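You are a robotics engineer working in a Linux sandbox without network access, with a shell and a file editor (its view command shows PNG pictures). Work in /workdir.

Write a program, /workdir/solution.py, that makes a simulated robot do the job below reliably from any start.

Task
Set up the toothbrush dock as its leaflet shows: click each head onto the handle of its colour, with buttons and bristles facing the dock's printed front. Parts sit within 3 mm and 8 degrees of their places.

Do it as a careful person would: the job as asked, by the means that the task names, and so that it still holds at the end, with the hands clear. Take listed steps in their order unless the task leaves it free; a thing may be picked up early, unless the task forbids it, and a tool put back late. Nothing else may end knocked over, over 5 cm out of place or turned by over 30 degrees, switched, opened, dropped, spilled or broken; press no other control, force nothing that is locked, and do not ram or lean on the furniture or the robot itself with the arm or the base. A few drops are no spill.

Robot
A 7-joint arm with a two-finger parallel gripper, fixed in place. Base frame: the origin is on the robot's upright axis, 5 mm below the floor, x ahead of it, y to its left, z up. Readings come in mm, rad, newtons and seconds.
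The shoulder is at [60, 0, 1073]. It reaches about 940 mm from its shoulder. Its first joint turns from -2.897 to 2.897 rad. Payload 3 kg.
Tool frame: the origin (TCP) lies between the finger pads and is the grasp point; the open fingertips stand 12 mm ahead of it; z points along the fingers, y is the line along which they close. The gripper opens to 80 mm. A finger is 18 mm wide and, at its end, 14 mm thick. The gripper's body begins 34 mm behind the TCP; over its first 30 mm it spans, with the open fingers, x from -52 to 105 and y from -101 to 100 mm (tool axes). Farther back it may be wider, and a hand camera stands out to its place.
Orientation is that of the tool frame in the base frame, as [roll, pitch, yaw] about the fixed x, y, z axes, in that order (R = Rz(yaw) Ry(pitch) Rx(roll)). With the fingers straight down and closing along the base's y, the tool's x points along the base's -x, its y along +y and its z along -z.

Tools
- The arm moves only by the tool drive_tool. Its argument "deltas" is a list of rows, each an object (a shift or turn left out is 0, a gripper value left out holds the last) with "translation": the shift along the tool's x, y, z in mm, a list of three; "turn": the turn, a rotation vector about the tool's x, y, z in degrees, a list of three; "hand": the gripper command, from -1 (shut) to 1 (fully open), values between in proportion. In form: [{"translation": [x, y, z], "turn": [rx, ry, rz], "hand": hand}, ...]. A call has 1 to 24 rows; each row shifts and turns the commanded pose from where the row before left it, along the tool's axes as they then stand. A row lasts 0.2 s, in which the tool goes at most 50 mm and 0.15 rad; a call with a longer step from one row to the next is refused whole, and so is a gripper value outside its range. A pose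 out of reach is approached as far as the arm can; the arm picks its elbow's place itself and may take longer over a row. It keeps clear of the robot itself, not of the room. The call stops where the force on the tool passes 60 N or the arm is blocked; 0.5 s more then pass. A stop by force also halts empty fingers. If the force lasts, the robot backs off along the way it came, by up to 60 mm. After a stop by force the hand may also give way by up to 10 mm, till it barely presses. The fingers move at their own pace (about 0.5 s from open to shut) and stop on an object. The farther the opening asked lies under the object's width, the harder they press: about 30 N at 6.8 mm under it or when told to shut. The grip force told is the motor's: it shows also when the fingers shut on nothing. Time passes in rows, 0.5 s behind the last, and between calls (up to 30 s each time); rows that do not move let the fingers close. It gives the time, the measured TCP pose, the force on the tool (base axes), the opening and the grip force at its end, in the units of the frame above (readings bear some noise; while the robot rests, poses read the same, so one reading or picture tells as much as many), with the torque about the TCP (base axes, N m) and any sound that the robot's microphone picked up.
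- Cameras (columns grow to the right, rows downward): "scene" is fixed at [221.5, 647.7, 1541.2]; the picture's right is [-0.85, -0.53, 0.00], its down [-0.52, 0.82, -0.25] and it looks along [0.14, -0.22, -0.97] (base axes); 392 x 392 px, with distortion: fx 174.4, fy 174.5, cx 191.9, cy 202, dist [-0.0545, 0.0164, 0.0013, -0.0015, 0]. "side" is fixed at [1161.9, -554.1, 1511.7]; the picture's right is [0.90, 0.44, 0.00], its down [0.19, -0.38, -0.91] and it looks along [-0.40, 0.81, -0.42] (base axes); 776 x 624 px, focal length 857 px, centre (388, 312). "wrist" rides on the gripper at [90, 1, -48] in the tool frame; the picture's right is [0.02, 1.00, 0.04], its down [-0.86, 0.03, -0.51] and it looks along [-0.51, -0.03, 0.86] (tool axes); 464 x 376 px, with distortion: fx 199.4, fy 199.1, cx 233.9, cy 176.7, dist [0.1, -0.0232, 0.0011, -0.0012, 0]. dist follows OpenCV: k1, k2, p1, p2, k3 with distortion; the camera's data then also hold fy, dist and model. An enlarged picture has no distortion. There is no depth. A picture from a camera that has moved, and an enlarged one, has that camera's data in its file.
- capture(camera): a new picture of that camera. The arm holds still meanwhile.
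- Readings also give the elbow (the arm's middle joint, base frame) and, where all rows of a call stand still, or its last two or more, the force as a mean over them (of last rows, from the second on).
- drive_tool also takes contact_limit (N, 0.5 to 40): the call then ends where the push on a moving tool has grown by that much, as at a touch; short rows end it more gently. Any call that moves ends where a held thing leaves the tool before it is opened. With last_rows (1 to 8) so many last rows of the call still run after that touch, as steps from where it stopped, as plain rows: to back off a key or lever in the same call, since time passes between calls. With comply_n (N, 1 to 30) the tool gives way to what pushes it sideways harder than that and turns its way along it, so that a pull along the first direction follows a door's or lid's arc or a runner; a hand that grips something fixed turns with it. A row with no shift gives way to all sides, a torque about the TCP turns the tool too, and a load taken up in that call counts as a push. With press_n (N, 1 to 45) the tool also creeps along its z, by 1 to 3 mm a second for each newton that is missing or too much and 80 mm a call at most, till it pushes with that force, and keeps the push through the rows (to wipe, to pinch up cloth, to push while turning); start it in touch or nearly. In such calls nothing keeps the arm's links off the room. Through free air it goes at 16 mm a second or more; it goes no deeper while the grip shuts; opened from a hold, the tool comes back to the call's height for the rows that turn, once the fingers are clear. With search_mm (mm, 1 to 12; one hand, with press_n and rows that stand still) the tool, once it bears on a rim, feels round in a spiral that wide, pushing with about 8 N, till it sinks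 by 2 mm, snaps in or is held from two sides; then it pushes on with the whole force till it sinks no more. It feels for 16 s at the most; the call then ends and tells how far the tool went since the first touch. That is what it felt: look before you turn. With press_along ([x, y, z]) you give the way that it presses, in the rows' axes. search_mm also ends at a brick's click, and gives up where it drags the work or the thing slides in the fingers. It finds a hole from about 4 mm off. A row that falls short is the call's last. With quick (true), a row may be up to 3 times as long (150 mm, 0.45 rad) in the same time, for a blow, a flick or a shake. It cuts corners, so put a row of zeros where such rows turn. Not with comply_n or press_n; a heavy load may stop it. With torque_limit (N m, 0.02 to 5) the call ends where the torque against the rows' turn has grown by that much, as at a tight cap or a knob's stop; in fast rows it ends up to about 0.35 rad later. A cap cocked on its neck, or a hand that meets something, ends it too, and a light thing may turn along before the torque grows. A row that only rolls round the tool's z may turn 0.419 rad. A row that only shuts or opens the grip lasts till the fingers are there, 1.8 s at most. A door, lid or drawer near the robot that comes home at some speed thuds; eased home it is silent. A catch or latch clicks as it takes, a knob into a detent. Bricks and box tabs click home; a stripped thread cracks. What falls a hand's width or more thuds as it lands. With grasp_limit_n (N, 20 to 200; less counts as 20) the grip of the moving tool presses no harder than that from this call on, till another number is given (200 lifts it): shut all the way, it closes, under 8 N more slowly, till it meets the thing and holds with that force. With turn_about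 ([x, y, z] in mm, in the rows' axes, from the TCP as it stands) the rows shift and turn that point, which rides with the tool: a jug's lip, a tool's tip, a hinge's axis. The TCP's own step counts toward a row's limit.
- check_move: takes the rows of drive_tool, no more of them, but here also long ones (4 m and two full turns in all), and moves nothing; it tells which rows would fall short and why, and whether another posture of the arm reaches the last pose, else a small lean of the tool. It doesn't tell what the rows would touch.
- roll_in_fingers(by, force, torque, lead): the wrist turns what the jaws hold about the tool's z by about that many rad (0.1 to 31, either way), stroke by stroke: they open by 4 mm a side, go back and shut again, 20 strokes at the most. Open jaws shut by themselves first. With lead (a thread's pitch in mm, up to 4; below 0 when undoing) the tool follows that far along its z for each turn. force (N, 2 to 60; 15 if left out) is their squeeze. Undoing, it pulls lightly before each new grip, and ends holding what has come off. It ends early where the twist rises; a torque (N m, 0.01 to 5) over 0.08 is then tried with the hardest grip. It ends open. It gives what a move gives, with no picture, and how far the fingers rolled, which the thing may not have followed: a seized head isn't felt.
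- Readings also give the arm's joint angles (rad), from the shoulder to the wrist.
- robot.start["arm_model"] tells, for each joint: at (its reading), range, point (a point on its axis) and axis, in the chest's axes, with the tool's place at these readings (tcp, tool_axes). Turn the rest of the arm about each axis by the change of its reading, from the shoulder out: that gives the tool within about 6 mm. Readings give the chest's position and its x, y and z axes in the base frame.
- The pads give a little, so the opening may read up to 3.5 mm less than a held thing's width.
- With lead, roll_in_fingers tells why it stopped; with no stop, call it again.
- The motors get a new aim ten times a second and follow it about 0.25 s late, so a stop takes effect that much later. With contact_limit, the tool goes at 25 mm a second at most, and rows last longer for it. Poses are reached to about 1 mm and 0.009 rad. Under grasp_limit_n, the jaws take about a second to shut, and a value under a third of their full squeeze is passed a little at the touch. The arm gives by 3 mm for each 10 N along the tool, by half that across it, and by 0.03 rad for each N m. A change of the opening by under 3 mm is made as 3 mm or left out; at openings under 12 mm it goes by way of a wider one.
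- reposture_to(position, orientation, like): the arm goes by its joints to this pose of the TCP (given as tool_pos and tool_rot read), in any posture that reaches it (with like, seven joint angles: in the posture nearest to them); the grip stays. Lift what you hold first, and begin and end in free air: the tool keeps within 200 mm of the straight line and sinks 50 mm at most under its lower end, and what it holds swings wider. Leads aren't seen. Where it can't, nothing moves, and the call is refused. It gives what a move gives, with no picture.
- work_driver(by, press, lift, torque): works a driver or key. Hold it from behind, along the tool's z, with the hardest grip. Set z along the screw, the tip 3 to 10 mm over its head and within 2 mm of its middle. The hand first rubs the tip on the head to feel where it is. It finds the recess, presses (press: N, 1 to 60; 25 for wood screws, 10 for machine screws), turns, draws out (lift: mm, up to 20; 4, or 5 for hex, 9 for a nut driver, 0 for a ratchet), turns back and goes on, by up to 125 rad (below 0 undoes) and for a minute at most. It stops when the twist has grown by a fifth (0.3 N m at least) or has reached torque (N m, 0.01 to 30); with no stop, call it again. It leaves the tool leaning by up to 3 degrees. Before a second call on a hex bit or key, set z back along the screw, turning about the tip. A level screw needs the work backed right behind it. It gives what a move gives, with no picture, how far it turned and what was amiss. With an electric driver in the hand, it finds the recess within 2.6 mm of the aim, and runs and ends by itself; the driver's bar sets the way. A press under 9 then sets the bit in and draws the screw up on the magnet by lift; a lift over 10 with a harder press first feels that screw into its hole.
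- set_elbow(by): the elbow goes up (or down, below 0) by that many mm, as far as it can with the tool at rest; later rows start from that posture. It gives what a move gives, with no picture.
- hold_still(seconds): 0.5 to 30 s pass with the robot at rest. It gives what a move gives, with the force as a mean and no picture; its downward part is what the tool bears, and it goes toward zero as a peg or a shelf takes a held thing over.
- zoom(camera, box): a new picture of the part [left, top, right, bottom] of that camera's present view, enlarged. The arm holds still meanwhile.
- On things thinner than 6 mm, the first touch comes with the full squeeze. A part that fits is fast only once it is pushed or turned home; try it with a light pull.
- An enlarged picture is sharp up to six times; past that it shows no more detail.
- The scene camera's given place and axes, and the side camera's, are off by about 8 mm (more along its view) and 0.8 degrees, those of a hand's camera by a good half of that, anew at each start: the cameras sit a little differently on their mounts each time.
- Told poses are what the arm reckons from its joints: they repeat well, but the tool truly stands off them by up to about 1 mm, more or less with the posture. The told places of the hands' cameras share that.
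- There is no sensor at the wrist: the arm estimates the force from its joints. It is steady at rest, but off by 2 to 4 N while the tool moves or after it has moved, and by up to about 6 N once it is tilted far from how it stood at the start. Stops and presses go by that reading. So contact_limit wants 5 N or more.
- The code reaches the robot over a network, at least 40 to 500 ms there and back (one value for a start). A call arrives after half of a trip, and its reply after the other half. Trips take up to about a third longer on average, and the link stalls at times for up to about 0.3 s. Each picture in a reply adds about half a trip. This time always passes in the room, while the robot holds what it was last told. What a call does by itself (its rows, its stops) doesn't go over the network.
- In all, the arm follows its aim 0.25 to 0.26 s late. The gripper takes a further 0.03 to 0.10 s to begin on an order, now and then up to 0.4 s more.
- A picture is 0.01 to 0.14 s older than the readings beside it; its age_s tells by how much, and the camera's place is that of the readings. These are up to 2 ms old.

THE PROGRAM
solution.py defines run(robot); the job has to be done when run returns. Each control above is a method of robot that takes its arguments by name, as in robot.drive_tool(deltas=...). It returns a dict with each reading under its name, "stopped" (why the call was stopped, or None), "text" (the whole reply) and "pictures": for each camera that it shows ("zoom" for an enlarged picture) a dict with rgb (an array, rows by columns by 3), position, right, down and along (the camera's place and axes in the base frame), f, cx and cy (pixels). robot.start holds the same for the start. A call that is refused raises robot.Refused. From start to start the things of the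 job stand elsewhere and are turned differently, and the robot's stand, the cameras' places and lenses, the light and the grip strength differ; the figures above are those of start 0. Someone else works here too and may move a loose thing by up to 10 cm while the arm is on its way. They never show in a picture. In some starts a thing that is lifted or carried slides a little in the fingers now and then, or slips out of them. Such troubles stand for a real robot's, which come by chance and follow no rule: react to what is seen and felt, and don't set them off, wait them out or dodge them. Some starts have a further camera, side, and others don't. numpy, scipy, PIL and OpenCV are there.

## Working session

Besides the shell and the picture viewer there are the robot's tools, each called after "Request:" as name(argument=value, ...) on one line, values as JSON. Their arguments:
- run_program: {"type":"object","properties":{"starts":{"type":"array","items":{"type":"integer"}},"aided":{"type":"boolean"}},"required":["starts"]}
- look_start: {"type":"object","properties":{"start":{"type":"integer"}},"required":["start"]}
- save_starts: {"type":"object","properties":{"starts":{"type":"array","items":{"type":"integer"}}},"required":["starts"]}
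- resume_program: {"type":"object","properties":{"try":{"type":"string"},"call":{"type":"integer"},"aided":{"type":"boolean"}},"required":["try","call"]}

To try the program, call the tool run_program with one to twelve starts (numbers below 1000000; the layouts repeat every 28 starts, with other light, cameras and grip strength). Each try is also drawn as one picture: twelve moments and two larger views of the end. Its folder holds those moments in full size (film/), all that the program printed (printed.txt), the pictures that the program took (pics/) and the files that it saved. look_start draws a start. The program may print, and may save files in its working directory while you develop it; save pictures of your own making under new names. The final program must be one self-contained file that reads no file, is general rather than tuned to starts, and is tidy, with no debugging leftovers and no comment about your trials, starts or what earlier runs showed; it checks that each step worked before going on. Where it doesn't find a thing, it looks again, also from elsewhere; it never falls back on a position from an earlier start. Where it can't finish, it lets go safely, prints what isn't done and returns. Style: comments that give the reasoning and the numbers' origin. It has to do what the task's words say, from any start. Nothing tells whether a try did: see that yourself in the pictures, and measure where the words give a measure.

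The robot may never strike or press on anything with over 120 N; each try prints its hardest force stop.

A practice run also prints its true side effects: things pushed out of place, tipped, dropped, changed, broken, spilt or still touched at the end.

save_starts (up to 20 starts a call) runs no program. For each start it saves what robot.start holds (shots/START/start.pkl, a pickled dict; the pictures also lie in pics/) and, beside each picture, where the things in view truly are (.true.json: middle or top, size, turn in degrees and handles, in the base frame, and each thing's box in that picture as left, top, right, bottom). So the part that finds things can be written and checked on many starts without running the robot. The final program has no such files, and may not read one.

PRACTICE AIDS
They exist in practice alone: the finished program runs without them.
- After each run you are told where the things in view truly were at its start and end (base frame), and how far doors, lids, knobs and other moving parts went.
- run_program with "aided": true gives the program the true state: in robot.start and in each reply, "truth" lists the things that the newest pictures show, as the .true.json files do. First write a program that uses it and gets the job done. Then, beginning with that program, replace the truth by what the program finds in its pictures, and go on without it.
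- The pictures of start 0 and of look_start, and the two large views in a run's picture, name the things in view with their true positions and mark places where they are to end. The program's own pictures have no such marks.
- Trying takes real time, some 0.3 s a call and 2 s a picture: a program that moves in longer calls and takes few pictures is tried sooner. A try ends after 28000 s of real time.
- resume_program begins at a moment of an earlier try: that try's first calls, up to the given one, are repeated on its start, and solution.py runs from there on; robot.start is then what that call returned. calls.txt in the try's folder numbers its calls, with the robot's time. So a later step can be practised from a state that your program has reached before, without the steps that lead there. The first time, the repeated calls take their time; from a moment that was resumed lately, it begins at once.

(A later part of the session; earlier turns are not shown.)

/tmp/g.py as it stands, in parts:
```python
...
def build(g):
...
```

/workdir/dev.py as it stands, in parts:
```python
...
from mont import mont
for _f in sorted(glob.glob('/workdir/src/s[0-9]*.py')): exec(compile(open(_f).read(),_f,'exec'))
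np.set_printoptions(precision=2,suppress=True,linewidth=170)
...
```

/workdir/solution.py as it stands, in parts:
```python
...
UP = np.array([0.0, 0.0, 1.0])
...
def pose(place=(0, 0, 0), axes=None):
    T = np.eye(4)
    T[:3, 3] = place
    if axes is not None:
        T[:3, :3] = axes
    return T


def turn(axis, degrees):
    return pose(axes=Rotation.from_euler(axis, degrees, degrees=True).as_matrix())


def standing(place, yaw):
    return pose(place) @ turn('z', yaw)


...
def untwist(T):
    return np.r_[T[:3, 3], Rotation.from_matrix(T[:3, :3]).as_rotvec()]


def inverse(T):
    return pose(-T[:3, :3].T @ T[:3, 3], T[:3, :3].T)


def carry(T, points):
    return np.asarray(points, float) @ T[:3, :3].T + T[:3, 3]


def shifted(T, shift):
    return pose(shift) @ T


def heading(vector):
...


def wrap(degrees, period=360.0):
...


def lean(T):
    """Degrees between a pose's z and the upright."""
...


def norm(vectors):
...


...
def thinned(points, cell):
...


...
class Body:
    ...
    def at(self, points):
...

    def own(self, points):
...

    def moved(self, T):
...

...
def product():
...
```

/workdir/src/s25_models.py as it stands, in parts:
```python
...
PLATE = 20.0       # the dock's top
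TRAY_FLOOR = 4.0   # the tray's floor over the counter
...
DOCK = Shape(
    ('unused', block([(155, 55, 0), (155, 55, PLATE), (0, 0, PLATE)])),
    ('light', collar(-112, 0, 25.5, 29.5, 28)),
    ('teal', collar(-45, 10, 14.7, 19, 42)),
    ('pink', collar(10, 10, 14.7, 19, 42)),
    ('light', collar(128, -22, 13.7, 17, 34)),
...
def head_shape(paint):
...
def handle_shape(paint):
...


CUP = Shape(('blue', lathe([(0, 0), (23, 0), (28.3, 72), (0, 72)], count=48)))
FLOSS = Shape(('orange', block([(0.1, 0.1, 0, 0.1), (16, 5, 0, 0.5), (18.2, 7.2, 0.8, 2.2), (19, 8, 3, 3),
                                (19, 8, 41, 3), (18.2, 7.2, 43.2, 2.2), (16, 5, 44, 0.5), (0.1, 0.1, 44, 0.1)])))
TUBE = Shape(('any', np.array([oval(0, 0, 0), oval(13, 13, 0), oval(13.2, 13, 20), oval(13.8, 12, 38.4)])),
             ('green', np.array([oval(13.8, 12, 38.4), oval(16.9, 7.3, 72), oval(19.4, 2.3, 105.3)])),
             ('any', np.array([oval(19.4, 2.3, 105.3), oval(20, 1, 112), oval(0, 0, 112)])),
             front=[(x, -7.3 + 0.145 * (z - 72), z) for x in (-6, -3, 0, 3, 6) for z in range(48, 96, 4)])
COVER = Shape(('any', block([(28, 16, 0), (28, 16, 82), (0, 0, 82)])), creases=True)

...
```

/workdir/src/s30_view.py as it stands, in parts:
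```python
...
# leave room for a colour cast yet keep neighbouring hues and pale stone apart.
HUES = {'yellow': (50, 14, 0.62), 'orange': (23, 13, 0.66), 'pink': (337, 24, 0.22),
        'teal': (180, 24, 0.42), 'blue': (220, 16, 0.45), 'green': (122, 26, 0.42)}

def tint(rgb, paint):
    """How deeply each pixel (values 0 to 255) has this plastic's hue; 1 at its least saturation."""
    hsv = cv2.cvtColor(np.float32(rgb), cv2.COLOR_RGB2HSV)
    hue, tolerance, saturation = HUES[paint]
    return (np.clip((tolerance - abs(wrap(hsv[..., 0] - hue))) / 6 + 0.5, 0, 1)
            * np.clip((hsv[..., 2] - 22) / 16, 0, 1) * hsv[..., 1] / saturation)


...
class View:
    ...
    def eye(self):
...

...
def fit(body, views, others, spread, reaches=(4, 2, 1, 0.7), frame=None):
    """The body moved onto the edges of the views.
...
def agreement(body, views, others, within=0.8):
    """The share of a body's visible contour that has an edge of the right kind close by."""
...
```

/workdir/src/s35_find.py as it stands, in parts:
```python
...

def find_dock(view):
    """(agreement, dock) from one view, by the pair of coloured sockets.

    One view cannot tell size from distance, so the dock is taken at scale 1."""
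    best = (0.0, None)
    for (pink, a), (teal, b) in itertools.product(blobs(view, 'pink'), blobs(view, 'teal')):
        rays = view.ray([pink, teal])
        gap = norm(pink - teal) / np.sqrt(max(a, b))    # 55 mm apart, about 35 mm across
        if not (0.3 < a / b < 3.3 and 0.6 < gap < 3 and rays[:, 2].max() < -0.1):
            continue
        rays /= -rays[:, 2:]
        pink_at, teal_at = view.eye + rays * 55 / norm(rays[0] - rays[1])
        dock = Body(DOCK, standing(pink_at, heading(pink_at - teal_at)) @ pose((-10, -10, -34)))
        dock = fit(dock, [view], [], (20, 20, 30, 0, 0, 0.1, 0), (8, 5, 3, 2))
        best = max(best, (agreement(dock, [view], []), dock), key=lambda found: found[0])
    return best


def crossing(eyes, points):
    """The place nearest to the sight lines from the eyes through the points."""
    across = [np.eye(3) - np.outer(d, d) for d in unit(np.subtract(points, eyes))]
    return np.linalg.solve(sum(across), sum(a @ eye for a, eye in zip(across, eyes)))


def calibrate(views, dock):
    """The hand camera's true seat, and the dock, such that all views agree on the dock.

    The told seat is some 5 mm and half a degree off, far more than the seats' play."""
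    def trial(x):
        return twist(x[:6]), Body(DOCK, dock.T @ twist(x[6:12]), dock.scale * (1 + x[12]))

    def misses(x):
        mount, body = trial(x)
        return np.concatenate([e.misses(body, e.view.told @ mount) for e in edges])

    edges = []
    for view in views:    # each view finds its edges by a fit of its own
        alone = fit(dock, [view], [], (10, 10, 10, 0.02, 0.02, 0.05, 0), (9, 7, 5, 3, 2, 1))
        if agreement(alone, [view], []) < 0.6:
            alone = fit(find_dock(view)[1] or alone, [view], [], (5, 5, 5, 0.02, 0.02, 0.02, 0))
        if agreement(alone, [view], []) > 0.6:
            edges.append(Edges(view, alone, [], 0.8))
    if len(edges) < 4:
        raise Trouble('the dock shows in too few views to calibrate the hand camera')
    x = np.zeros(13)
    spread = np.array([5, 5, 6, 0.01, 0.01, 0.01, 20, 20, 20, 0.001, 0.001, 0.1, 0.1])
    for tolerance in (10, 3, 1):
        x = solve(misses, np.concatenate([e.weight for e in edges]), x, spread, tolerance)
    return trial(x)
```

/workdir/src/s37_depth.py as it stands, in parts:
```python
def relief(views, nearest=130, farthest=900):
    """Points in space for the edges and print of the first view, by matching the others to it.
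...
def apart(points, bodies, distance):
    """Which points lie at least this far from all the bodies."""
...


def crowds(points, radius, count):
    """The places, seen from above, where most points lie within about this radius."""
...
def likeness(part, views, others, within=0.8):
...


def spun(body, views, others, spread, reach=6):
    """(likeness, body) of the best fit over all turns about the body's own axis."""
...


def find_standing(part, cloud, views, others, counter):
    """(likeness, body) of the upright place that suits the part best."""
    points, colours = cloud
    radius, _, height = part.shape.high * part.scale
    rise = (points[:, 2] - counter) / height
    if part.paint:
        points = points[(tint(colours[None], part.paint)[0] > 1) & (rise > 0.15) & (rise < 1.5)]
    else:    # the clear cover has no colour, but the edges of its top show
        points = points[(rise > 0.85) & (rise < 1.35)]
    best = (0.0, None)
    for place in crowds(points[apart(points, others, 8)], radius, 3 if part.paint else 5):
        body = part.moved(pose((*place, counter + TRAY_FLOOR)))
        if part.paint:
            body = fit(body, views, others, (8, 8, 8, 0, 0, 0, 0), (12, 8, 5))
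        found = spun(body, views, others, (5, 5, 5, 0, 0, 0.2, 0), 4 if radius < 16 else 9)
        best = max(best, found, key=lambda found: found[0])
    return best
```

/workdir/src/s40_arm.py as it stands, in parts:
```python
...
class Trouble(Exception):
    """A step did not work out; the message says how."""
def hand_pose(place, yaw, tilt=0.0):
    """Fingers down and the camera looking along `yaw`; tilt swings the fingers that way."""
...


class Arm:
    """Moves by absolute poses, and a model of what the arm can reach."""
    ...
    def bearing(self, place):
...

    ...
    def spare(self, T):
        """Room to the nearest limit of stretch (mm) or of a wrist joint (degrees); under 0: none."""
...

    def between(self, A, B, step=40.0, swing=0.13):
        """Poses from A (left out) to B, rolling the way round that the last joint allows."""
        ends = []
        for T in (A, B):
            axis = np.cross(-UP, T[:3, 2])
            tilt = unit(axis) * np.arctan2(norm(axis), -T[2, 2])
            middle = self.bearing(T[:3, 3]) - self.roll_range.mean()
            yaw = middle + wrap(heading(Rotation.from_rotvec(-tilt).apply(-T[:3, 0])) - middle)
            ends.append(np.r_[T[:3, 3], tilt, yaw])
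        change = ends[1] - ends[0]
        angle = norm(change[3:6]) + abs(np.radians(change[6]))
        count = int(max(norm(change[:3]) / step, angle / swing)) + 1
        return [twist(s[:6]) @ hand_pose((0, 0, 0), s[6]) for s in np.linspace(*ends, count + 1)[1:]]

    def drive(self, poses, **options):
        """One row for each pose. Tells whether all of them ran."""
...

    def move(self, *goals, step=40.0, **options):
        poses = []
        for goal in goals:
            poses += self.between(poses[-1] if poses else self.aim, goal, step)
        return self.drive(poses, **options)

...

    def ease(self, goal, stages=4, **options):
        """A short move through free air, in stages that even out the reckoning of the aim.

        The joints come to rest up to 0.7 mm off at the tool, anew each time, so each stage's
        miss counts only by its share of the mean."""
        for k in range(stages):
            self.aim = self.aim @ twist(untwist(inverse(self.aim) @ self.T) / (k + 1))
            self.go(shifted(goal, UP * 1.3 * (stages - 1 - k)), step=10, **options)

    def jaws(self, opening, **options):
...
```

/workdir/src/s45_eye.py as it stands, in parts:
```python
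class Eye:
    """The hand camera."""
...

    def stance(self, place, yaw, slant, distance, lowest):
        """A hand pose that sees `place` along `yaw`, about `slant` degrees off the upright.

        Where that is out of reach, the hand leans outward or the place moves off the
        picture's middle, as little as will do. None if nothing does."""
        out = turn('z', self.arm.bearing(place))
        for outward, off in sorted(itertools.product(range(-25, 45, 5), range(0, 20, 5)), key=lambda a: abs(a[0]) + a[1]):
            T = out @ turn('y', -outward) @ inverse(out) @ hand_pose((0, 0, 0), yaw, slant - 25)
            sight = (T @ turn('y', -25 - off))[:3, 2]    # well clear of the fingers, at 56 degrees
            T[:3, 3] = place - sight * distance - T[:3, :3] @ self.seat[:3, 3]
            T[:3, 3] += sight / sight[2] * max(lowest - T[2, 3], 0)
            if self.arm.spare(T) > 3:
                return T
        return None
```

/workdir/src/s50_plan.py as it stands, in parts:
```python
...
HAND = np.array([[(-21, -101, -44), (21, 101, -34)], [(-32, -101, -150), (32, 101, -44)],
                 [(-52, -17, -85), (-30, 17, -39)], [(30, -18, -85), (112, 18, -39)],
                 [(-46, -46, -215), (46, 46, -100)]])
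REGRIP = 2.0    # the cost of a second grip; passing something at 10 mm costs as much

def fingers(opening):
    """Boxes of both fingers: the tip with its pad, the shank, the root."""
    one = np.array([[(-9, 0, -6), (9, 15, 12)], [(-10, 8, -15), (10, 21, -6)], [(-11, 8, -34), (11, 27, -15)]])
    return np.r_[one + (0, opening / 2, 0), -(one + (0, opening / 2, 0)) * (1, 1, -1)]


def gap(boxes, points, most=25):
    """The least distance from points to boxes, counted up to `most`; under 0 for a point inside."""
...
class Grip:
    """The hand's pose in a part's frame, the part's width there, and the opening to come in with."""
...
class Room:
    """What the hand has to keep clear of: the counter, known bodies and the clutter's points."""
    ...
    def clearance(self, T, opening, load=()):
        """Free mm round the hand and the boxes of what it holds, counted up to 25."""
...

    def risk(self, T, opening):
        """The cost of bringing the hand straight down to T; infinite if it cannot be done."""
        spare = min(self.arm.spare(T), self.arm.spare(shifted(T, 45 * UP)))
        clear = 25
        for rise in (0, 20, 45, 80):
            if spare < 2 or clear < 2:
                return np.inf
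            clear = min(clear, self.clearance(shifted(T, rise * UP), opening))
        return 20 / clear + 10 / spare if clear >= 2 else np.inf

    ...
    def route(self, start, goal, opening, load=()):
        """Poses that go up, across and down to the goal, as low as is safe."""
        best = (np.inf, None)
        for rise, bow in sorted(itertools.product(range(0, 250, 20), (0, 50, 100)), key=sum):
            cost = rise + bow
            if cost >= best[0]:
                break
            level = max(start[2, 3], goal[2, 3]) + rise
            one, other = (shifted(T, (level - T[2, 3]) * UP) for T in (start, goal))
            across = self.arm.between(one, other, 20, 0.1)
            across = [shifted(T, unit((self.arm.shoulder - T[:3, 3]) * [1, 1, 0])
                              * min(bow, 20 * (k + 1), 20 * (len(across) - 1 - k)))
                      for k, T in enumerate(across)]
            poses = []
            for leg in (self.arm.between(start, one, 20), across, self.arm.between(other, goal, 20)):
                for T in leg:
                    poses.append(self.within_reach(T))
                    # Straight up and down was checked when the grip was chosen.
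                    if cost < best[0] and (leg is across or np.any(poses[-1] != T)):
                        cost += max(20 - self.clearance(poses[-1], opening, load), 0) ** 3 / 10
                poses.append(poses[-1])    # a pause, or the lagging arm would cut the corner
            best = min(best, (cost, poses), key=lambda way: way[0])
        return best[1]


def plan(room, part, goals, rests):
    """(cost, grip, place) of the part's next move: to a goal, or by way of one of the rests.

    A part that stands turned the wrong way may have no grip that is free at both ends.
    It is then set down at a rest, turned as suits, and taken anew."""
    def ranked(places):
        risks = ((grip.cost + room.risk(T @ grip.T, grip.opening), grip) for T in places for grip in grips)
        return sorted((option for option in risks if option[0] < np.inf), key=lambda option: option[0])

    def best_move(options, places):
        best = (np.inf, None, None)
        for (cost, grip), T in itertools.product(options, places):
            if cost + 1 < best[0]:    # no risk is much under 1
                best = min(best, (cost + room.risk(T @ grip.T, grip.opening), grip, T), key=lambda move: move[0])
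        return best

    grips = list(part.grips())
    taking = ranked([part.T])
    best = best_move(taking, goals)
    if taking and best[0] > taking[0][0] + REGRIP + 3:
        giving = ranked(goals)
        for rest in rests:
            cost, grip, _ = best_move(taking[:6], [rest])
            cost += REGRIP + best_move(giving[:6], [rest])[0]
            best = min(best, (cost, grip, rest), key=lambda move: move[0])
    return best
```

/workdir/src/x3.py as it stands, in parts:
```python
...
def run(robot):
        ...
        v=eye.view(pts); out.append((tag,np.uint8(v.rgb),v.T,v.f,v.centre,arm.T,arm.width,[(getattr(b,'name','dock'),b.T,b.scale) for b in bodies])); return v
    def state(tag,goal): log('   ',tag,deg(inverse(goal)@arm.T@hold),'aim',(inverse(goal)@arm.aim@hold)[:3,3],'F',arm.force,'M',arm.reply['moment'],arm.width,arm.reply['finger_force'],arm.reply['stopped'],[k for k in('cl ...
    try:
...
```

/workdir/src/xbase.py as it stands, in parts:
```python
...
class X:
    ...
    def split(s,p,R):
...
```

View /workdir/v/a.png

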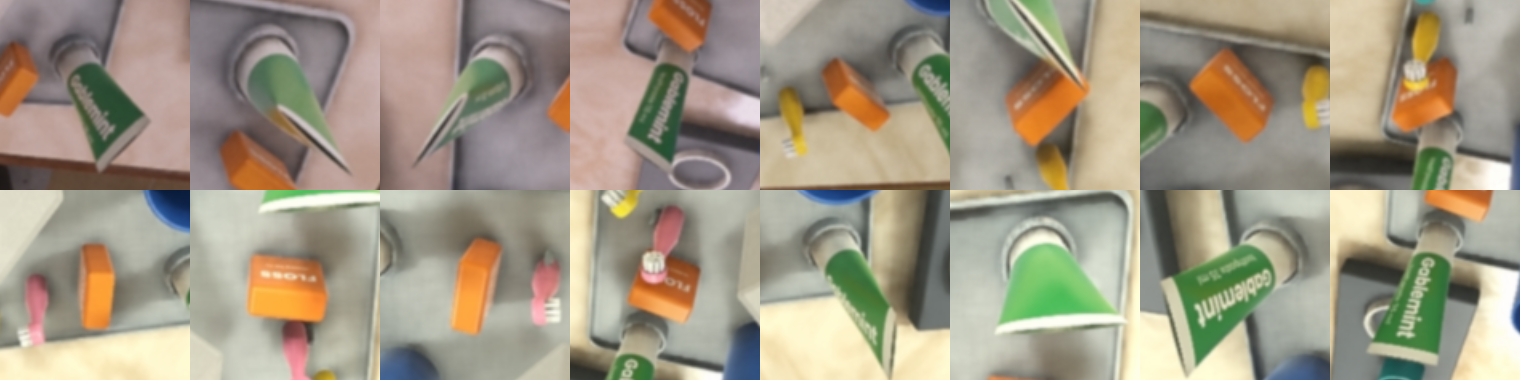

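```bash
cd /workdir && python3 - <<'E'
def sub(f,*pairs):
    p='/workdir/src/'+f; s=open(p).read()
    for a,b in zip(pairs[::2],pairs[1::2]):
        if isinstance(a,tuple): a=s[s.index(a[0]):(s.index(a[1],s.index(a[0])) if a[1] else None)]
        assert s.count(a)==1,(f,a,s.count(a)); s=s.replace(a,b)
    open(p,'w').write(s)
open('/workdir/ed.py','w').write('''def sub(f,*pairs):
    p='/workdir/src/'+f; s=open(p).read()
    for a,b in zip(pairs[::2],pairs[1::2]):
        if isinstance(a,tuple): a=s[s.index(a[0]):(s.index(a[1],s.index(a[0])) if a[1] else None)]
        assert s.count(a)==1,(f,a,s.count(a)); s=s.replace(a,b)
    open(p,'w').write(s)
''')
sub('s30_view.py',("HUES = {","\n\n\ndef tint"),"""HUES = {'yellow': (47, 14, 0.55), 'orange': (24, 14, 0.58), 'pink': (346, 23, 0.27),
        'teal': (178, 25, 0.38), 'blue': (218, 16, 0.38), 'green': (115, 28, 0.28)}""")
sub('s25_models.py',(",\n             front=[(x, -7.3","\nCOVER"),")")
sub('s37_depth.py',("def find_standing",None),'''def find_standing(part, cloud, views, others, dock):
    """(likeness, part) for the upright place that suits the part best."""
    points, colours = cloud
    radius, _, height = part.shape.high * part.scale
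    rise = (points[:, 2] - dock.T[2, 3]) / height
    if part.paint:
        points = points[(tint(colours[None], part.paint)[0] > 1) & (rise > 0.25) & (rise < 1.5)]
    else:    # the clear cover has no colour, but the edges of its top show
        points = points[(rise > 0.85) & (rise < 1.4)]
    best = (0.0, None)
    for place in crowds(points[apart(points, others, 8)], radius, 3 if part.paint else 5):
        x, y, _ = dock.own((*place, 0))
        body = part.moved(pose(dock.at((x, y, PLATE if np.all(np.abs((x, y)) < DOCK.high[:2]) else TRAY_FLOOR))))
        if part.period != 180:    # nearly round, so it can be centred before its turn is known
            body = fit(body, views, others, (8, 8, 2, 0, 0, 0, 0), (12, 8, 5))
        found = spun(body, views, others, (5, 5, 2, 0, 0, 0.2, 0), 9 if part.period == 180 else 4)
        best = max(best, found, key=lambda found: found[0])
    return best


''')
sub('s45_eye.py',("    def stance(",None),'''    def round_about(self, place, radius):
        """A picture that reaches this many mm to either side of a place."""
        return self.view(place + np.outer((-radius, radius), self.arm.T[:3, 1]))

    def stance(self, place, yaw, slant, distance, room):
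        """A hand pose that sees `place` along `yaw`, about `slant` degrees off the upright.

        Where that is out of reach or not free, the hand leans, backs away or lets the place
        move off the picture's middle, as little as will do. None if nothing does."""
        out = turn('z', self.arm.bearing(place))
        changes = itertools.product(range(-25, 45, 5), range(0, 20, 5), range(0, 200, 40))
        for outward, off, back in sorted(changes, key=lambda c: abs(c[0]) + c[1] + c[2] / 8):
            T = out @ turn('y', -outward) @ inverse(out) @ hand_pose((0, 0, 0), yaw, slant - 25)
            sight = (T @ turn('y', -25 - off))[:3, 2]    # the fingers show at 56 degrees
            T[:3, 3] = place - sight * (distance + back) - T[:3, :3] @ self.seat[:3, 3]
            if self.arm.spare(T) > 3 and room.clearance(T, self.arm.opening) > 20:
                return T
        return None


''')
sub('s50_plan.py',"def risk(self, T, opening):","def risk(self, T, opening, rise=HOVER):","shifted(T, 45 * UP)","shifted(T, rise * UP)",
"for rise in (0, 20, 45, 80):","for height in (0, 20, 45, 80):","self.clearance(shifted(T, rise * UP), opening)","self.clearance(shifted(T, height * UP), opening)",
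"REGRIP = 2.0 ","HOVER = 45.0    # this far over a grip the hand stops to look, and a part is out of any seat\nREGRIP = 2.0 ",
("    one = np.array([[(-9, 0","    return np.r_[one"),"""    one = np.array([[(-9, 0, -6), (9, 15, 12)], [(-10, 8, -12), (10, 19, -6)],
                    [(-10, 8, -18), (10, 23, -12)], [(-11, 8, -34), (11, 26.5, -18)]])
""",
("def plan(",None),'''    def options(self, grips, places, rise=HOVER):
        """(cost, grip) of the grips that are free with the part at one of these places, best first."""
        costs = ((grip.cost + self.risk(T @ grip.T, grip.opening, rise), grip) for T in places for grip in grips)
        return sorted((option for option in costs if option[0] < np.inf), key=lambda option: option[0])

    def best_move(self, options, places, rise=HOVER):
        best = (np.inf, None, None)
        for (cost, grip), T in itertools.product(options, places):
            if cost + 1 < best[0]:    # no risk is much under 1
                move = (cost + self.risk(T @ grip.T, grip.opening, rise), grip, T)
                best = min(best, move, key=lambda move: move[0])
        return best

    def plan(self, part, taking, goals, rests):
        """(cost, grip, place) of the part's next move: to a goal, or first to one of the rests.

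        A part that stands turned the wrong way may have no grip that is free at both ends.
        It is then set down at a rest, turned as suits, and taken anew."""
        best = self.best_move(taking, goals, part.rise)
        if taking and best[0] > taking[0][0] + REGRIP + 3:
            giving = self.options(part.grips, goals, part.rise)
            for rest in rests:
                cost, grip, _ = self.best_move(taking[:8], [rest])
                if cost < best[0]:
                    cost += REGRIP + self.best_move(giving[:8], [rest])[0]
                    best = min(best, (cost, grip, rest), key=lambda move: move[0])
        return best


''')
s=open('/workdir/src/s50_plan.py').read().replace("        return best[1]\n\n\n    def options","        return best[1]\n\n    def options"); open('/workdir/src/s50_plan.py','w').write(s)
sub('s35_find.py',("def crossing(","def calibrate"),"",
"        if agreement(alone, [view], []) < 0.6:\n            alone = fit(find_dock(view)[1] or alone,","        if agreement(alone, [view], []) < 0.6:\n            alone = fit(find_dock(view, dock.scale)[1] or alone,",
"def find_dock(view):","def find_dock(view, scale=1.0):","so the dock is taken at scale 1.","so the dock's scale has to be given.",
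"rays * 55 /","rays * 55 * scale /","@ pose((-10, -10, -34)))","@ pose(np.multiply((-10, -10, -34), scale)), scale)")
E
cat > src/s55_parts.py <<'E'
@dataclasses.dataclass(eq=False)
class Part(Body):
    """A part of the set. Places and sizes are at scale 1; T is None while it is not found."""

    name: str
    shape: Shape
    paint: str
    seat: tuple              # its foot's place on the dock
    depth: float             # how far it goes into or onto that seat
    holds: list              # (hand yaws, the pads' middle, the width there, cost) in its own frame
    rests: list              # places on the dock where it stands safely, turned any way
    period: int = 360        # the turn after which it looks the same
    squeeze: float = 200     # N; 200 is the full grip, 20 the lightest
    push: float = 14         # N, the most that seating it may take
    rise: float = HOVER      # from how high it has to come straight down to its seat
    base: 'Part' = None      # the handle that it clicks onto
    T: np.ndarray = None
    scale: float = 1.0

    @functools.cached_property
    def grips(self):
        grips = []
        for yaws, middle, width, cost in self.holds:
            for yaw, tilt in itertools.product(yaws, range(-60, 61, 10)):
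                # The pads' middle lies 3 mm ahead of the TCP.
                T = hand_pose(np.multiply(middle, self.scale), yaw, tilt) @ pose((0, 0, -3))
                if gap(HAND, carry(inverse(T), self.shape.cloud * self.scale), 4) > 3:
                    grips.append(Grip(T, width * self.scale, width * self.scale + 7, cost + (tilt / 25) ** 2))
        return grips


def leaflet_steps():
    """The parts, grouped by the leaflet's steps 2 to 6; within a step their order is free."""
    faces, sides, all_round = (0, 180), (90, 270), range(0, 360, 15)
    plate = [(-112, 0, PLATE), (-20, -33, PLATE)]

    # A head is held by its disc; off the pads' middle, if a neighbour stands close.
    head = ([(faces, (x, -2.9, 59), 12.8, abs(x) / 2) for x in (0, -4, 4)]
            + [(sides, (0, y, 59), 13, 1 + abs(y) / 2) for y in (0, -5, 5)])
    spares = [Part(f'{side} yellow head', head_shape('yellow'), 'yellow', (x, 24, 28), 18, head, plate, push=25)
              for side, x in (('right', 88), ('left', 64))]
    cover = Part('cover', COVER, None, (76, 24, PLATE), 8,
                 [(faces, (x, 0, 74), 33.4, abs(x) / 15) for x in (0, -15, 15)] + [(sides, (0, 0, 74), 57.4, 0.5)],
                 [(-112, 0, 28)], period=180, squeeze=25, push=35, rise=95)
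    floss = Part('floss box', FLOSS, 'orange', (62, -33, PLATE), 10,
                 [(faces, (x, 0, 36), 16, abs(x) / 10) for x in (0, -13, 13)] + [(sides, (0, 0, 37), 38, 1)],
                 plate, period=180, squeeze=35)
    tube = Part('toothpaste tube', TUBE, 'green', (128, -22, PLATE), 14,
                [(faces, (0, 0, 90), 12.5, 0), (faces, (0, 0, 100), 9.5, 2)], plate, period=180, squeeze=20)
    cup = Part('cup', CUP, 'blue', (-112, 0, PLATE), 8, [(all_round[::2], (0, 0, 64), 56.6, 0)], [(-112, 0, PLATE)],
               period=45, squeeze=20)
    handles = [Part(f'{paint} handle', handle_shape(paint), paint, (x, 10, PLATE), 22,
                    [(all_round, (0, 0, 104), 28, 0), (all_round, (0, 0, 112), 26.5, 1)],    # above the button
                    [(x, 10, PLATE)]) for paint, x in (('teal', -45), ('pink', 10))]
    heads = [Part(f'{handle.paint} head', head_shape(handle.paint), handle.paint, (*handle.seat[:2], PLATE + 122),
                  22, head, plate, push=46, base=handle) for handle in handles]
    return [spares, [cover], [tube, floss, cup], handles, heads]


E
cat > src/s60_scene.py <<'E'
# ----------------------------------------------------------------------------
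# The scene: what stands where
# ----------------------------------------------------------------------------

SEEN = 0.55    # least agreement of a thing that is there; chance edges give up to about 0.4


class Scene:
    def __init__(self, arm, parts):
        self.arm, self.eye, self.parts = arm, Eye(arm), parts
        self.dock, self.clutter = None, np.zeros((0, 3))

    def bodies(self, *but):
        return [body for body in (self.dock, *self.parts) if body.T is not None and body not in but]

    def room(self, *but):
        return Room(self.arm, self.dock.T[2, 3], self.bodies(*but), self.clutter)

    def place(self, spot, yaw=0):
        return self.dock.T @ standing(np.multiply(spot, self.dock.scale), yaw)

    def face(self, place, side, slant, distance):
        """Turns the camera on a place, from `side` degrees off the dock's front, if it can."""
        room = self.room()
        T = self.eye.stance(place, heading(self.dock.T[:3, 1]) + side, slant, distance, room)
        return T is not None and self.arm.drive(room.route(self.arm.aim, T, self.arm.opening))

    def circle(self, place, radius, stances):
        return [self.eye.round_about(place, radius) for stance in stances if self.face(place, *stance)]

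    def sidesteps(self, place):
        """Views for a relief, from high over the counter's front."""
        views = self.circle(place, 290, [(0, 35, 380)])
        middle = self.arm.aim
        for step in ((50, 0, 20), (0, 45, 0), (-40, 0, -15), (0, -60, 0)):
            if views and self.arm.move(middle @ pose(step)):
                views.append(self.eye.round_about(place, 290))
        return views if len(views) > 3 else []

    def add_clutter(self, points):
        """Keeps the points that stand high and belong to no known body, each as a column."""
        floor = self.dock.T[2, 3] + 32    # the hand's body never comes lower
        points = thinned(points[points[:, 2] > floor], 5)
        points = points[apart(points, self.bodies(), 22)]
        points = points[cKDTree(points).query_ball_point(points, 22, return_length=True) >= 18]    # not strays
        columns = (points[:, None] - np.outer(np.arange(0, 400, 8), UP)).reshape(-1, 3)
        self.clutter = thinned(np.r_[self.clutter, columns[columns[:, 2] > floor]], 8)

    def spot_dock(self):
        """Sweeps the hand camera round, beginning where the fixed camera is aimed."""
        arm, fixed = self.arm, self.arm.robot.start['pictures']['scene']
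        first = arm.bearing(np.add(fixed['position'], np.multiply(fixed['along'], 700)))
        arm.move(shifted(arm.aim, UP * max(arm.shoulder[2] + 110 - arm.aim[2, 3], 0)))
        for tilt, swing in itertools.product((10, 25), (0, -25, 25, -50, 50, -80, 80)):
            if arm.move(standing(arm.shoulder, first + swing) @ hand_pose((400 + 3 * tilt, 0, 110), 0, tilt)):
                score, self.dock = find_dock(self.eye.view())
                if score > SEEN:
                    return
        raise Trouble('the dock was not found')

    def measure(self):
        """Finds the dock and what stands round it, and calibrates the camera on the way."""
        self.spot_dock()
        sets = [views for views in (self.sidesteps(self.dock.at((x, 0, 110))) for x in (-130, 130)) if views]
        far = [view for views in sets for view in views[::2]]
        self.eye.mount, self.dock = calibrate(far, self.dock)
        self.map(sets)
        near = self.circle(self.dock.at((-15, 0, 30)), 160,
                           [(0, 50, 280), (-70, 30, 230), (0, 20, 200), (80, 30, 230), (170, 30, 230)])
        self.eye.mount, self.dock = calibrate(far[::2] + near, self.dock)
        note('cal', deg(self.eye.mount), self.dock.T[:3, 3], self.dock.scale, len(near))  #D
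        for part in self.parts:
            part.scale = self.dock.scale
        return self.map(sets)

    def map(self, sets):
        for view in itertools.chain(*sets):
            view.T = view.told @ self.eye.mount
        self.points = np.concatenate([relief(views)[0] for views in sets])
        self.clutter = np.zeros((0, 3))
        self.add_clutter(self.points)

    def seek(self, places):
        """Looks round these places, in turn, until no part is missing."""
        for place in places:
            # Tall before short, so that a handle is not taken for the head of its colour.
            missing = sorted((part for part in self.parts if part.T is None),
                             key=lambda part: (not part.paint, -part.shape.high[2]))
            views = self.sidesteps(place) if missing else []
            if not views:
                continue
            cloud = relief(views)
            self.points = np.r_[self.points, cloud[0]]
            found = self.identify(missing, cloud, views[::2])
            if found:
                middle, radius = cv2.minEnclosingCircle(np.float32([part.middle()[:2] for part in found]))
                views = views[:1] + self.circle(np.r_[middle, self.dock.T[2, 3] + 55], radius + 75,
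                                                [(-60, 35, 280), (20, 35, 280), (100, 35, 280), (180, 25, 280)])
                self.identify(missing, cloud, views)

    def identify(self, parts, cloud, views):
        for part in parts:
            part.T = None
            score, found = find_standing(part, cloud, views, self.bodies(), self.dock)
            part.T = found.T if score > SEEN + 0.05 else None
            note('found', part.name, len(views), score, found and err(found))  #D
        self.clutter = np.zeros((0, 3))
        self.add_clutter(self.points)
        return [part for part in parts if part.T is not None]

    def off_seat(self, part, dock):
        """By how many mm and degrees a part is off its place on this dock."""
        T = inverse(dock.T @ pose(np.multiply(part.seat, dock.scale))) @ part.T
        middle = (0, 0, part.shape.high[2] / 2)
        turned = abs(wrap(heading(T[:3, 0]), part.period)) if part.period >= 180 else 0
        return norm(carry(T, middle) - middle), max(turned, lean(T))

    def inspect(self, parts):
        """Measures these parts afresh from the dock's front. Gives those that sit well."""
        corners = np.concatenate([part.corners() for part in parts])
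        corners = np.r_[corners, self.dock.at([(-65, -45, PLATE), (100, 40, PLATE)])]
        middle = (corners.min(0) + corners.max(0)) / 2
        views = [self.eye.view(corners) for side in (-45, 10) if self.face(middle, side, 45, 260)]
        if not views:
            raise Trouble('the dock could not be looked at')
        dock = fit(self.dock, views, self.bodies(self.dock), (2, 2, 2, 0, 0, 0.005, 0), (3, 1.5, 0.8))
        good = []
        for part in parts:
            others = self.bodies(part)
            found = fit(part, views, others, (2, 2, 4, 0.03, 0.03, 0.1, 0), (5, 3, 1.5, 0.8))
            score = likeness(found, views, others)
            if part.period == 360:
                other_score, other = spun(found, views, others, (1, 1, 1, 0.01, 0.01, 0.2, 0), 3)
                score, found = (other_score, other) if other_score > score + 0.05 else (score, found)
            off, turned = self.off_seat(found, dock)
            note('inspect', part.name, len(views), score, off, turned, err(found))  #D
            part.T = found.T if score > SEEN - 0.1 else None
            if part.T is not None and off < 2.2 and turned < 5:    # of the 3 mm and 8 degrees allowed
                good.append(part)
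        return good


E
cat > src/s70_job.py <<'E'
# ----------------------------------------------------------------------------
# The job
# ----------------------------------------------------------------------------

class Job:
    def __init__(self, robot):
        self.steps = leaflet_steps()
        self.parts = sum(self.steps, [])
        self.arm = Arm(robot)
        self.scene = Scene(self.arm, self.parts)
        self.eye = self.scene.eye
        self.seated = set()
        self.held = self.grip = None

    def do(self):
        scene = self.scene
        scene.measure()
        scene.seek(scene.dock.at([(x, y, 85) for y in (60, 250) for x in (-390, -620, -150, 150, 400)]))
        for step in self.steps:
            for _ in range(12):
                todo = [part for part in step if part not in self.seated]
                if todo:
                    self.advance(todo)
                    continue
                self.seated -= set(step) - set(scene.inspect(step))
                if self.seated.issuperset(step):
                    break

    def plan(self, part):
        scene, room = self.scene, self.scene.room(part)
        goals = [scene.place(part.seat, yaw) for yaw in range(0, 360, part.period)]
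        rests = [scene.place(spot, yaw) for spot in part.rests for yaw in range(0, part.period, 15)
                 if apart(scene.dock.at([spot]), scene.bodies(part, scene.dock), part.shape.high[0] + 8)[0]]
        rests += [T @ turn('z', 180) for T in rests if part.period == 180]
        taking = [(0, self.grip)] if self.held else room.options(part.grips, [part.T])
        move = room.plan(part, taking, goals, rests)
        note('plan', part.name, len(taking), move[0], move[1] and gripinfo(move[1]), move[1] and scene.dock.own(move[2][:3, 3]))  #D
        return move

    def advance(self, todo):
        """Makes one move with the first of these parts that can be moved."""
        for part in todo:
            _, grip, place = self.plan(part)
            if grip:
                self.take(part, grip)
                return self.put(part, place)
        raise Trouble(f'there is no free way to take the {todo[0].name}')

    def take(self, part, grip):
        arm, others = self.arm, self.scene.bodies(part)
        arm.jaws(grip.opening)
        arm.follow(self.scene.room().route(arm.aim, shifted(part.T @ grip.T, UP * HOVER), grip.opening))
        views = []
        for _ in range(2):    # from above, then with the fingers beside it: it may have been moved
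            views.append(self.eye.view(part.corners(), 8))
            found = fit(part, views, others, (3, 3, 2, 0, 0, 0.1, 0), (5, 3, 1.5, 0.7))
            note(' see', deg(inverse(part.T) @ found.T), agreement(found, views[-1:], others), err(found))  #D
            if agreement(found, views[-1:], others) < SEEN - 0.1:
                part.T = None
                raise Trouble(f'the {part.name} is no longer where it stood')
            part.T = found.T
            arm.ease(part.T @ grip.T, 2, contact_limit=12)
        arm.jaws(0, grasp_limit_n=part.squeeze)
        note(' shut', arm.width, grip.width, arm.reply['finger_force'])  #D
        if not -5.5 < arm.width - grip.width < 3:    # the pads give by up to 3.5 mm
            raise Trouble(f'the fingers did not close on the {part.name}')
        # Flat faces turn square to the pads as they close.
        T = inverse(part.T) @ arm.T
        self.held, self.grip = part, Grip(pose(T[:3, 3], grip.T[:3, :3]), grip.width, grip.opening)
        arm.go(shifted(arm.aim, UP * HOVER), step=8, contact_limit=25)

    def in_hand(self, part, also=()):
        """Measures how the part sits in the fingers. Gives the view, which also shows these points."""
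        arm, others = self.arm, self.scene.bodies(part)
        part.T = arm.T @ inverse(self.grip.T)
        view = self.eye.view([*part.corners(), *also], 8)
        found = fit(part, [view], others, (1, 1, 0.7, 0.02, 0.08, 0.02, 0), (3, 2, 1, 0.6), arm.T)
        note(' held', deg(inverse(part.T) @ found.T), agreement(found, [view], others), err(found), arm.width, arm.reply['finger_force'])  #D
        if agreement(found, [view], others) < SEEN - 0.1:
            raise Trouble(f'the {part.name} is not seen in the fingers')
        part.T, self.grip.T = found.T, inverse(found.T) @ arm.T
        return view

    def sighted(self, part, place):
        """The place as it is seen beside the held part, so that the camera's errors cancel."""
        scene = self.scene
        views = [self.in_hand(part, part.moved(place).corners()), self.eye.round_about(place[:3, 3], 130)]
        if part.base and self.is_seat(part, place):
            handle = fit(part.base, views, scene.bodies(part.base), (1.5, 1.5, 0.4, 0.02, 0.02, 0, 0), (3, 2, 1, 0.6))
            note(' handle', deg(inverse(part.base.T) @ handle.T), agreement(handle, views, scene.bodies(part.base)))  #D
            return pose(handle.at((0, 0, handle.shape.high[2])) - UP * part.depth * part.scale, place[:3, :3])
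        dock = fit(scene.dock, views, scene.bodies(scene.dock), (2, 2, 0.4, 0, 0, 0.003, 0), (3, 1.5, 0.7))
        note(' dock', deg(inverse(scene.dock.T) @ dock.T), agreement(dock, views, scene.bodies(scene.dock)))  #D
        return dock.T @ inverse(scene.dock.T) @ place

    def is_seat(self, part, place):
        return norm(self.scene.dock.own(place[:3, 3]) - part.seat) < 1

    def put(self, part, place):
        arm, scene = self.arm, self.scene
        seat = self.is_seat(part, place)
        depth = part.depth * part.scale * seat
        load = carry(inverse(self.grip.T), part.shape.cloud * part.scale)
        load = [(piece.min(0), piece.max(0)) for piece in np.array_split(load[np.argsort(part.shape.cloud[:, 2])], 4)]
        arm.follow(scene.room(part).route(arm.aim, shifted(place @ self.grip.T, UP * (part.rise if seat else HOVER)),
                                          self.grip.width, load))
        self.in_hand(part)
        for attempt in range(12):
            arm.go(shifted(place @ self.grip.T, UP * (depth + 6)), step=10, contact_limit=12)
            goal = self.sighted(part, place)
            # After two misses the aim goes round in a widening spiral.
            goal = shifted(goal, turn('z', 137.5 * attempt)[:3, 0] * 0.8 * max(attempt - 1, 0) ** 0.5)
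            if self.push_home(part, goal @ self.grip.T, depth):
                break
        else:
            raise Trouble(f'the {part.name} does not go into its place')
        part.T = place
        self.let_go()
        if max(scene.off_seat(part, scene.dock)) < 1:
            self.seated.add(part)

    def push_home(self, part, T, depth):
        """Lowers the hand to T, from just over the seat's rim. Tells whether it got there."""
        arm = self.arm
        arm.ease(shifted(T, UP * (depth + 2)))
        unloaded = arm.force[2]
        for height in np.arange(depth - 3, -40, -3.0):
            arm.drive([shifted(T, UP * height)] * 3)
            left, force = arm.T[2, 3] - T[2, 3], arm.force[2] - unloaded
            home = left < 2
            note('   push', height, left, force, (arm.T - T)[:2, 3], heard(arm))  #D
            # On the rim, more force would only do harm; a click is pressed home firmly.
            enough = part.push / 2 if home and depth else 9 if left > depth - 2 else part.push
            if force > enough and left - height > 2 or arm.reply['stopped']:
                break
        arm.go(shifted(T, UP * (left if home else depth + 4)), step=4)
        return home

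    def let_go(self):
        self.arm.jaws(self.grip.opening)
        self.held = None
        self.arm.go(shifted(self.arm.aim, UP * HOVER), step=10, contact_limit=15)


def run(robot):
    job = Job(robot)
    DEBUG['job'] = job  #D
    job.do()
E
python3 - <<'E'
import sys; sys.path.insert(0,'/workdir')
from ed import sub
sub('s40_arm.py',("    def move(self","    def ease("),'''    def follow(self, poses, **options):
        if not self.drive(poses, **options):
            raise Trouble(f"a move ended early ({self.reply['stopped'] or 'out of reach'})")

    def move(self, goal):
        return self.drive(self.between(self.aim, goal))

    def go(self, goal, step=25.0, **options):
        self.follow(self.between(self.aim, goal, step), **options)

''',"def between(self, A, B, step=40.0","def between(self, A, B, step=25.0")
E
cat > src/xdebug.py <<'E'


# ---- dev only
import pickle,time,traceback
np.set_printoptions(precision=2,suppress=True,linewidth=200)
DEBUG={'truth':[],'t':0,'n':0,'pics':[]}
def note(*a):
    f=lambda x: f'{x:.2f}' if isinstance(x,(float,np.floating)) else '['+' '.join(f'{y:.1f}' for y in x)+']' if isinstance(x,np.ndarray) and x.ndim==1 else str(x)
    with open('log.txt','a') as o: print(DEBUG['n'],*map(f,a),file=o)
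def deg(T): return untwist(T)*[1,1,1,57.3,57.3,57.3]
NAMES={'cover':'clear brush cover','floss box':'floss box','toothpaste tube':'toothpaste tube','cup':'rinse cup','teal handle':'teal toothbrush handle','pink handle':'pink toothbrush handle','teal head':'teal brush head','pink head':'pink brush head'}
def err(p):
    c=[t for t in DEBUG['truth'] if t['name']==NAMES.get(p.name,'yellow brush head')]
    if not c: return p.T[:3,3]
    t=min(c,key=lambda t:norm(t['centre']-p.middle())); return 'err %.1f %.1f %.1f yaw %.0f tilt %.0f/%s'%(*(p.middle()-t['centre']),wrap(heading(p.T[:3,0])-t.get('yaw',0),p.period),lean(p.T),t.get('tilt'))
def gripinfo(g): return np.r_[wrap(heading(g.T[:3,1])-90),np.degrees(np.arctan2(-g.T[2,0],-g.T[2,2])),carry(g.T,[0,0,3])]
def heard(arm): return ''
KEYS=set()
class Spy:
    def __init__(s,r): s.r=r; s.start=r.start; s.Refused=r.Refused
    def __getattr__(s,k):
        def f(**a):
            r=getattr(s.r,k)(**a); DEBUG['n']+=1
            if r.get('pictures') and 'truth' in r: DEBUG['truth']=r['truth']
            if k=='zoom': DEBUG['pics'].append((DEBUG['n'],DEBUG['job'].arm.T,DEBUG['job'].arm.width,[p.T for p in DEBUG['job'].parts],r.get('truth')))
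            odd=[l for l in r['text'].split('\n') if k=='drive_tool' and l.split(':')[0] not in('t','tool_pos','tool_rot','force','moment','width','finger_force','joint angles','elbow','chest position','chest axes','mean force',"joints allow a turn about the tool's z of")]
            if r['stopped'] or odd: note('!!',r['stopped'],odd)
            return r
        return f
_run=run
def run(robot):
    t0=time.time()
    try: _run(Spy(robot))
    except Exception: note(traceback.format_exc()); print('EXC',traceback.format_exc()[-300:])
    j=DEBUG['job']; note('end',time.time()-t0,time.process_time(),len(DEBUG['pics']))
    d=j.scene.dock
    pickle.dump(dict(pics=DEBUG['pics'],mount=j.eye.mount,dock=d and (d.T,d.scale),clutter=j.scene.clutter,start=robot.start),open('data.pkl','wb'))
E
cat > build.sh <<'E'
#!/bin/bash
# ./build.sh dev | final
cd /workdir
if [ "$1" = final ]; then cat src/s[0-9]*.py | grep -v '#D$' > solution.py; else cat src/s[0-9]*.py src/xdebug.py $2 > solution.py; fi
python3 -c "import runpy; runpy.run_path('solution.py')" && wc -l solution.py
E
chmod +x build.sh; ./build.sh dev
```

```text
Traceback (most recent call last):
  File "<string>", line 1, in <module>
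    import runpy; runpy.run_path('solution.py')
                  ~~~~~~~~~~~~~~^^^^^^^^^^^^^^^
  File "solution.py", line 881, in <module>
    @dataclasses.dataclass(eq=False)
     ^^^^^^^^^^^
NameError: name 'dataclasses' is not defined. Did you forget to import 'dataclasses'?
```

Request:
run_program(starts=[0,2], aided=true)

```text
start 0: the program crashed; ended at 0 s after 0 calls; force stops 0; side effects: none; picture: runs/009_start0/film.png
truly, at the start (base frame, mm): toothbrush dock middle [547.0, 575.0, 848.0], turned -23.0 degrees; teal toothbrush handle middle [220.0, 792.0, 900.0], turned 99.0 degrees; pink toothbrush handle middle [167.0, 825.0, 900.0], turned -94.0 degrees; yellow brush head middle [121.0, 747.0, 862.0], turned 176.0 degrees; yellow brush head middle [138.0, 694.0, 862.0], turned 27.0 degrees; clear brush cover middle [287.0, 740.0, 870.0], turned 31.0 degrees; floss box middle [259.0, 645.0, 851.0], turned -146.0 degrees; toothpaste tube middle [304.0, 630.0, 885.0], turned -149.0 degrees; rinse cup middle [356.0, 718.0, 865.0], turned -54.0 degrees; teal brush head middle [193.0, 669.0, 862.0], turned -119.0 degrees; pink brush head middle [189.0, 705.0, 862.0], turned -80.0 degrees
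truly, at the end (base frame, mm): toothbrush dock middle [547.0, 575.0, 848.0], turned -23.0 degrees; teal toothbrush handle middle [220.0, 792.0, 900.0], turned 99.0 degrees; pink toothbrush handle middle [167.0, 825.0, 900.0], turned -94.0 degrees; yellow brush head middle [121.0, 747.0, 862.0], turned 176.0 degrees; yellow brush head middle [138.0, 694.0, 862.0], turned 27.0 degrees; clear brush cover middle [287.0, 740.0, 870.0], turned 31.0 degrees; floss box middle [259.0, 645.0, 851.0], turned -146.0 degrees; toothpaste tube middle [304.0, 630.0, 885.0], turned -149.0 degrees; rinse cup middle [356.0, 718.0, 865.0], turned -54.0 degrees; teal brush head middle [193.0, 669.0, 862.0], turned -119.0 degrees; pink brush head middle [189.0, 705.0, 862.0], turned -80.0 degrees
Traceback (most recent call last):
  File "solution.py", line 881, in <module>
    @dataclasses.dataclass(eq=False)
     ^^^^^^^^^^^
NameError: name 'dataclasses' is not defined. Did you forget to import 'dataclasses'?

start 2: the program crashed; ended at 0 s after 0 calls; force stops 0; side effects: none; picture: runs/009_start2/film.png
truly, at the start (base frame, mm): toothbrush dock middle [641.0, 296.0, 848.0], turned -38.0 degrees; teal toothbrush handle middle [457.0, 607.0, 900.0], turned -103.0 degrees; pink toothbrush handle middle [422.0, 657.0, 900.0], turned -121.0 degrees; yellow brush head middle [362.0, 590.0, 862.0], turned 148.0 degrees; yellow brush head middle [345.0, 547.0, 862.0], turned -5.0 degrees; clear brush cover middle [482.0, 531.0, 870.0], turned 21.0 degrees; floss box middle [455.0, 465.0, 851.0], turned 174.0 degrees; toothpaste tube middle [464.0, 426.0, 884.0], turned -33.0 degrees; rinse cup middle [525.0, 484.0, 865.0], turned -16.0 degrees; teal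 brush head middle [401.0, 536.0, 862.0], turned -75.0 degrees; pink brush head middle [417.0, 507.0, 862.0], turned -129.0 degrees; toothbrush tray middle [440.0, 544.0, 836.0], turned -56.0 degrees; scale tare button middle [549.0, 633.0, 845.0], slid to -0.0 (shut 0.0, open 2.0)
truly, at the end (base frame, mm): toothbrush dock middle [641.0, 296.0, 848.0], turned -38.0 degrees; teal toothbrush handle middle [457.0, 607.0, 900.0], turned -103.0 degrees; pink toothbrush handle middle [422.0, 657.0, 900.0], turned -121.0 degrees; yellow brush head middle [362.0, 590.0, 862.0], turned 148.0 degrees; yellow brush head middle [345.0, 547.0, 862.0], turned -5.0 degrees; clear brush cover middle [482.0, 531.0, 870.0], turned 21.0 degrees; floss box middle [455.0, 465.0, 851.0], turned 174.0 degrees; toothpaste tube middle [464.0, 426.0, 884.0], turned -33.0 degrees; rinse cup middle [525.0, 484.0, 865.0], turned -16.0 degrees; teal brush head middle [401.0, 536.0, 862.0], turned -75.0 degrees; pink brush head middle [417.0, 507.0, 862.0], turned -129.0 degrees; toothbrush tray middle [440.0, 544.0, 836.0], turned -56.0 degrees; scale tare button middle [549.0, 633.0, 845.0], slid to -0.0 (shut 0.0, open 2.0)
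truly, parts that move: scale tare button slides from 0 (shut) to 2 (open) mm: -0 at the start, -0 to -0 on the way, -0 at the end
Traceback (most recent call last):
  File "solution.py", line 881, in <module>
    @dataclasses.dataclass(eq=False)
     ^^^^^^^^^^^
NameError: name 'dataclasses' is not defined. Did you forget to import 'dataclasses'?
```

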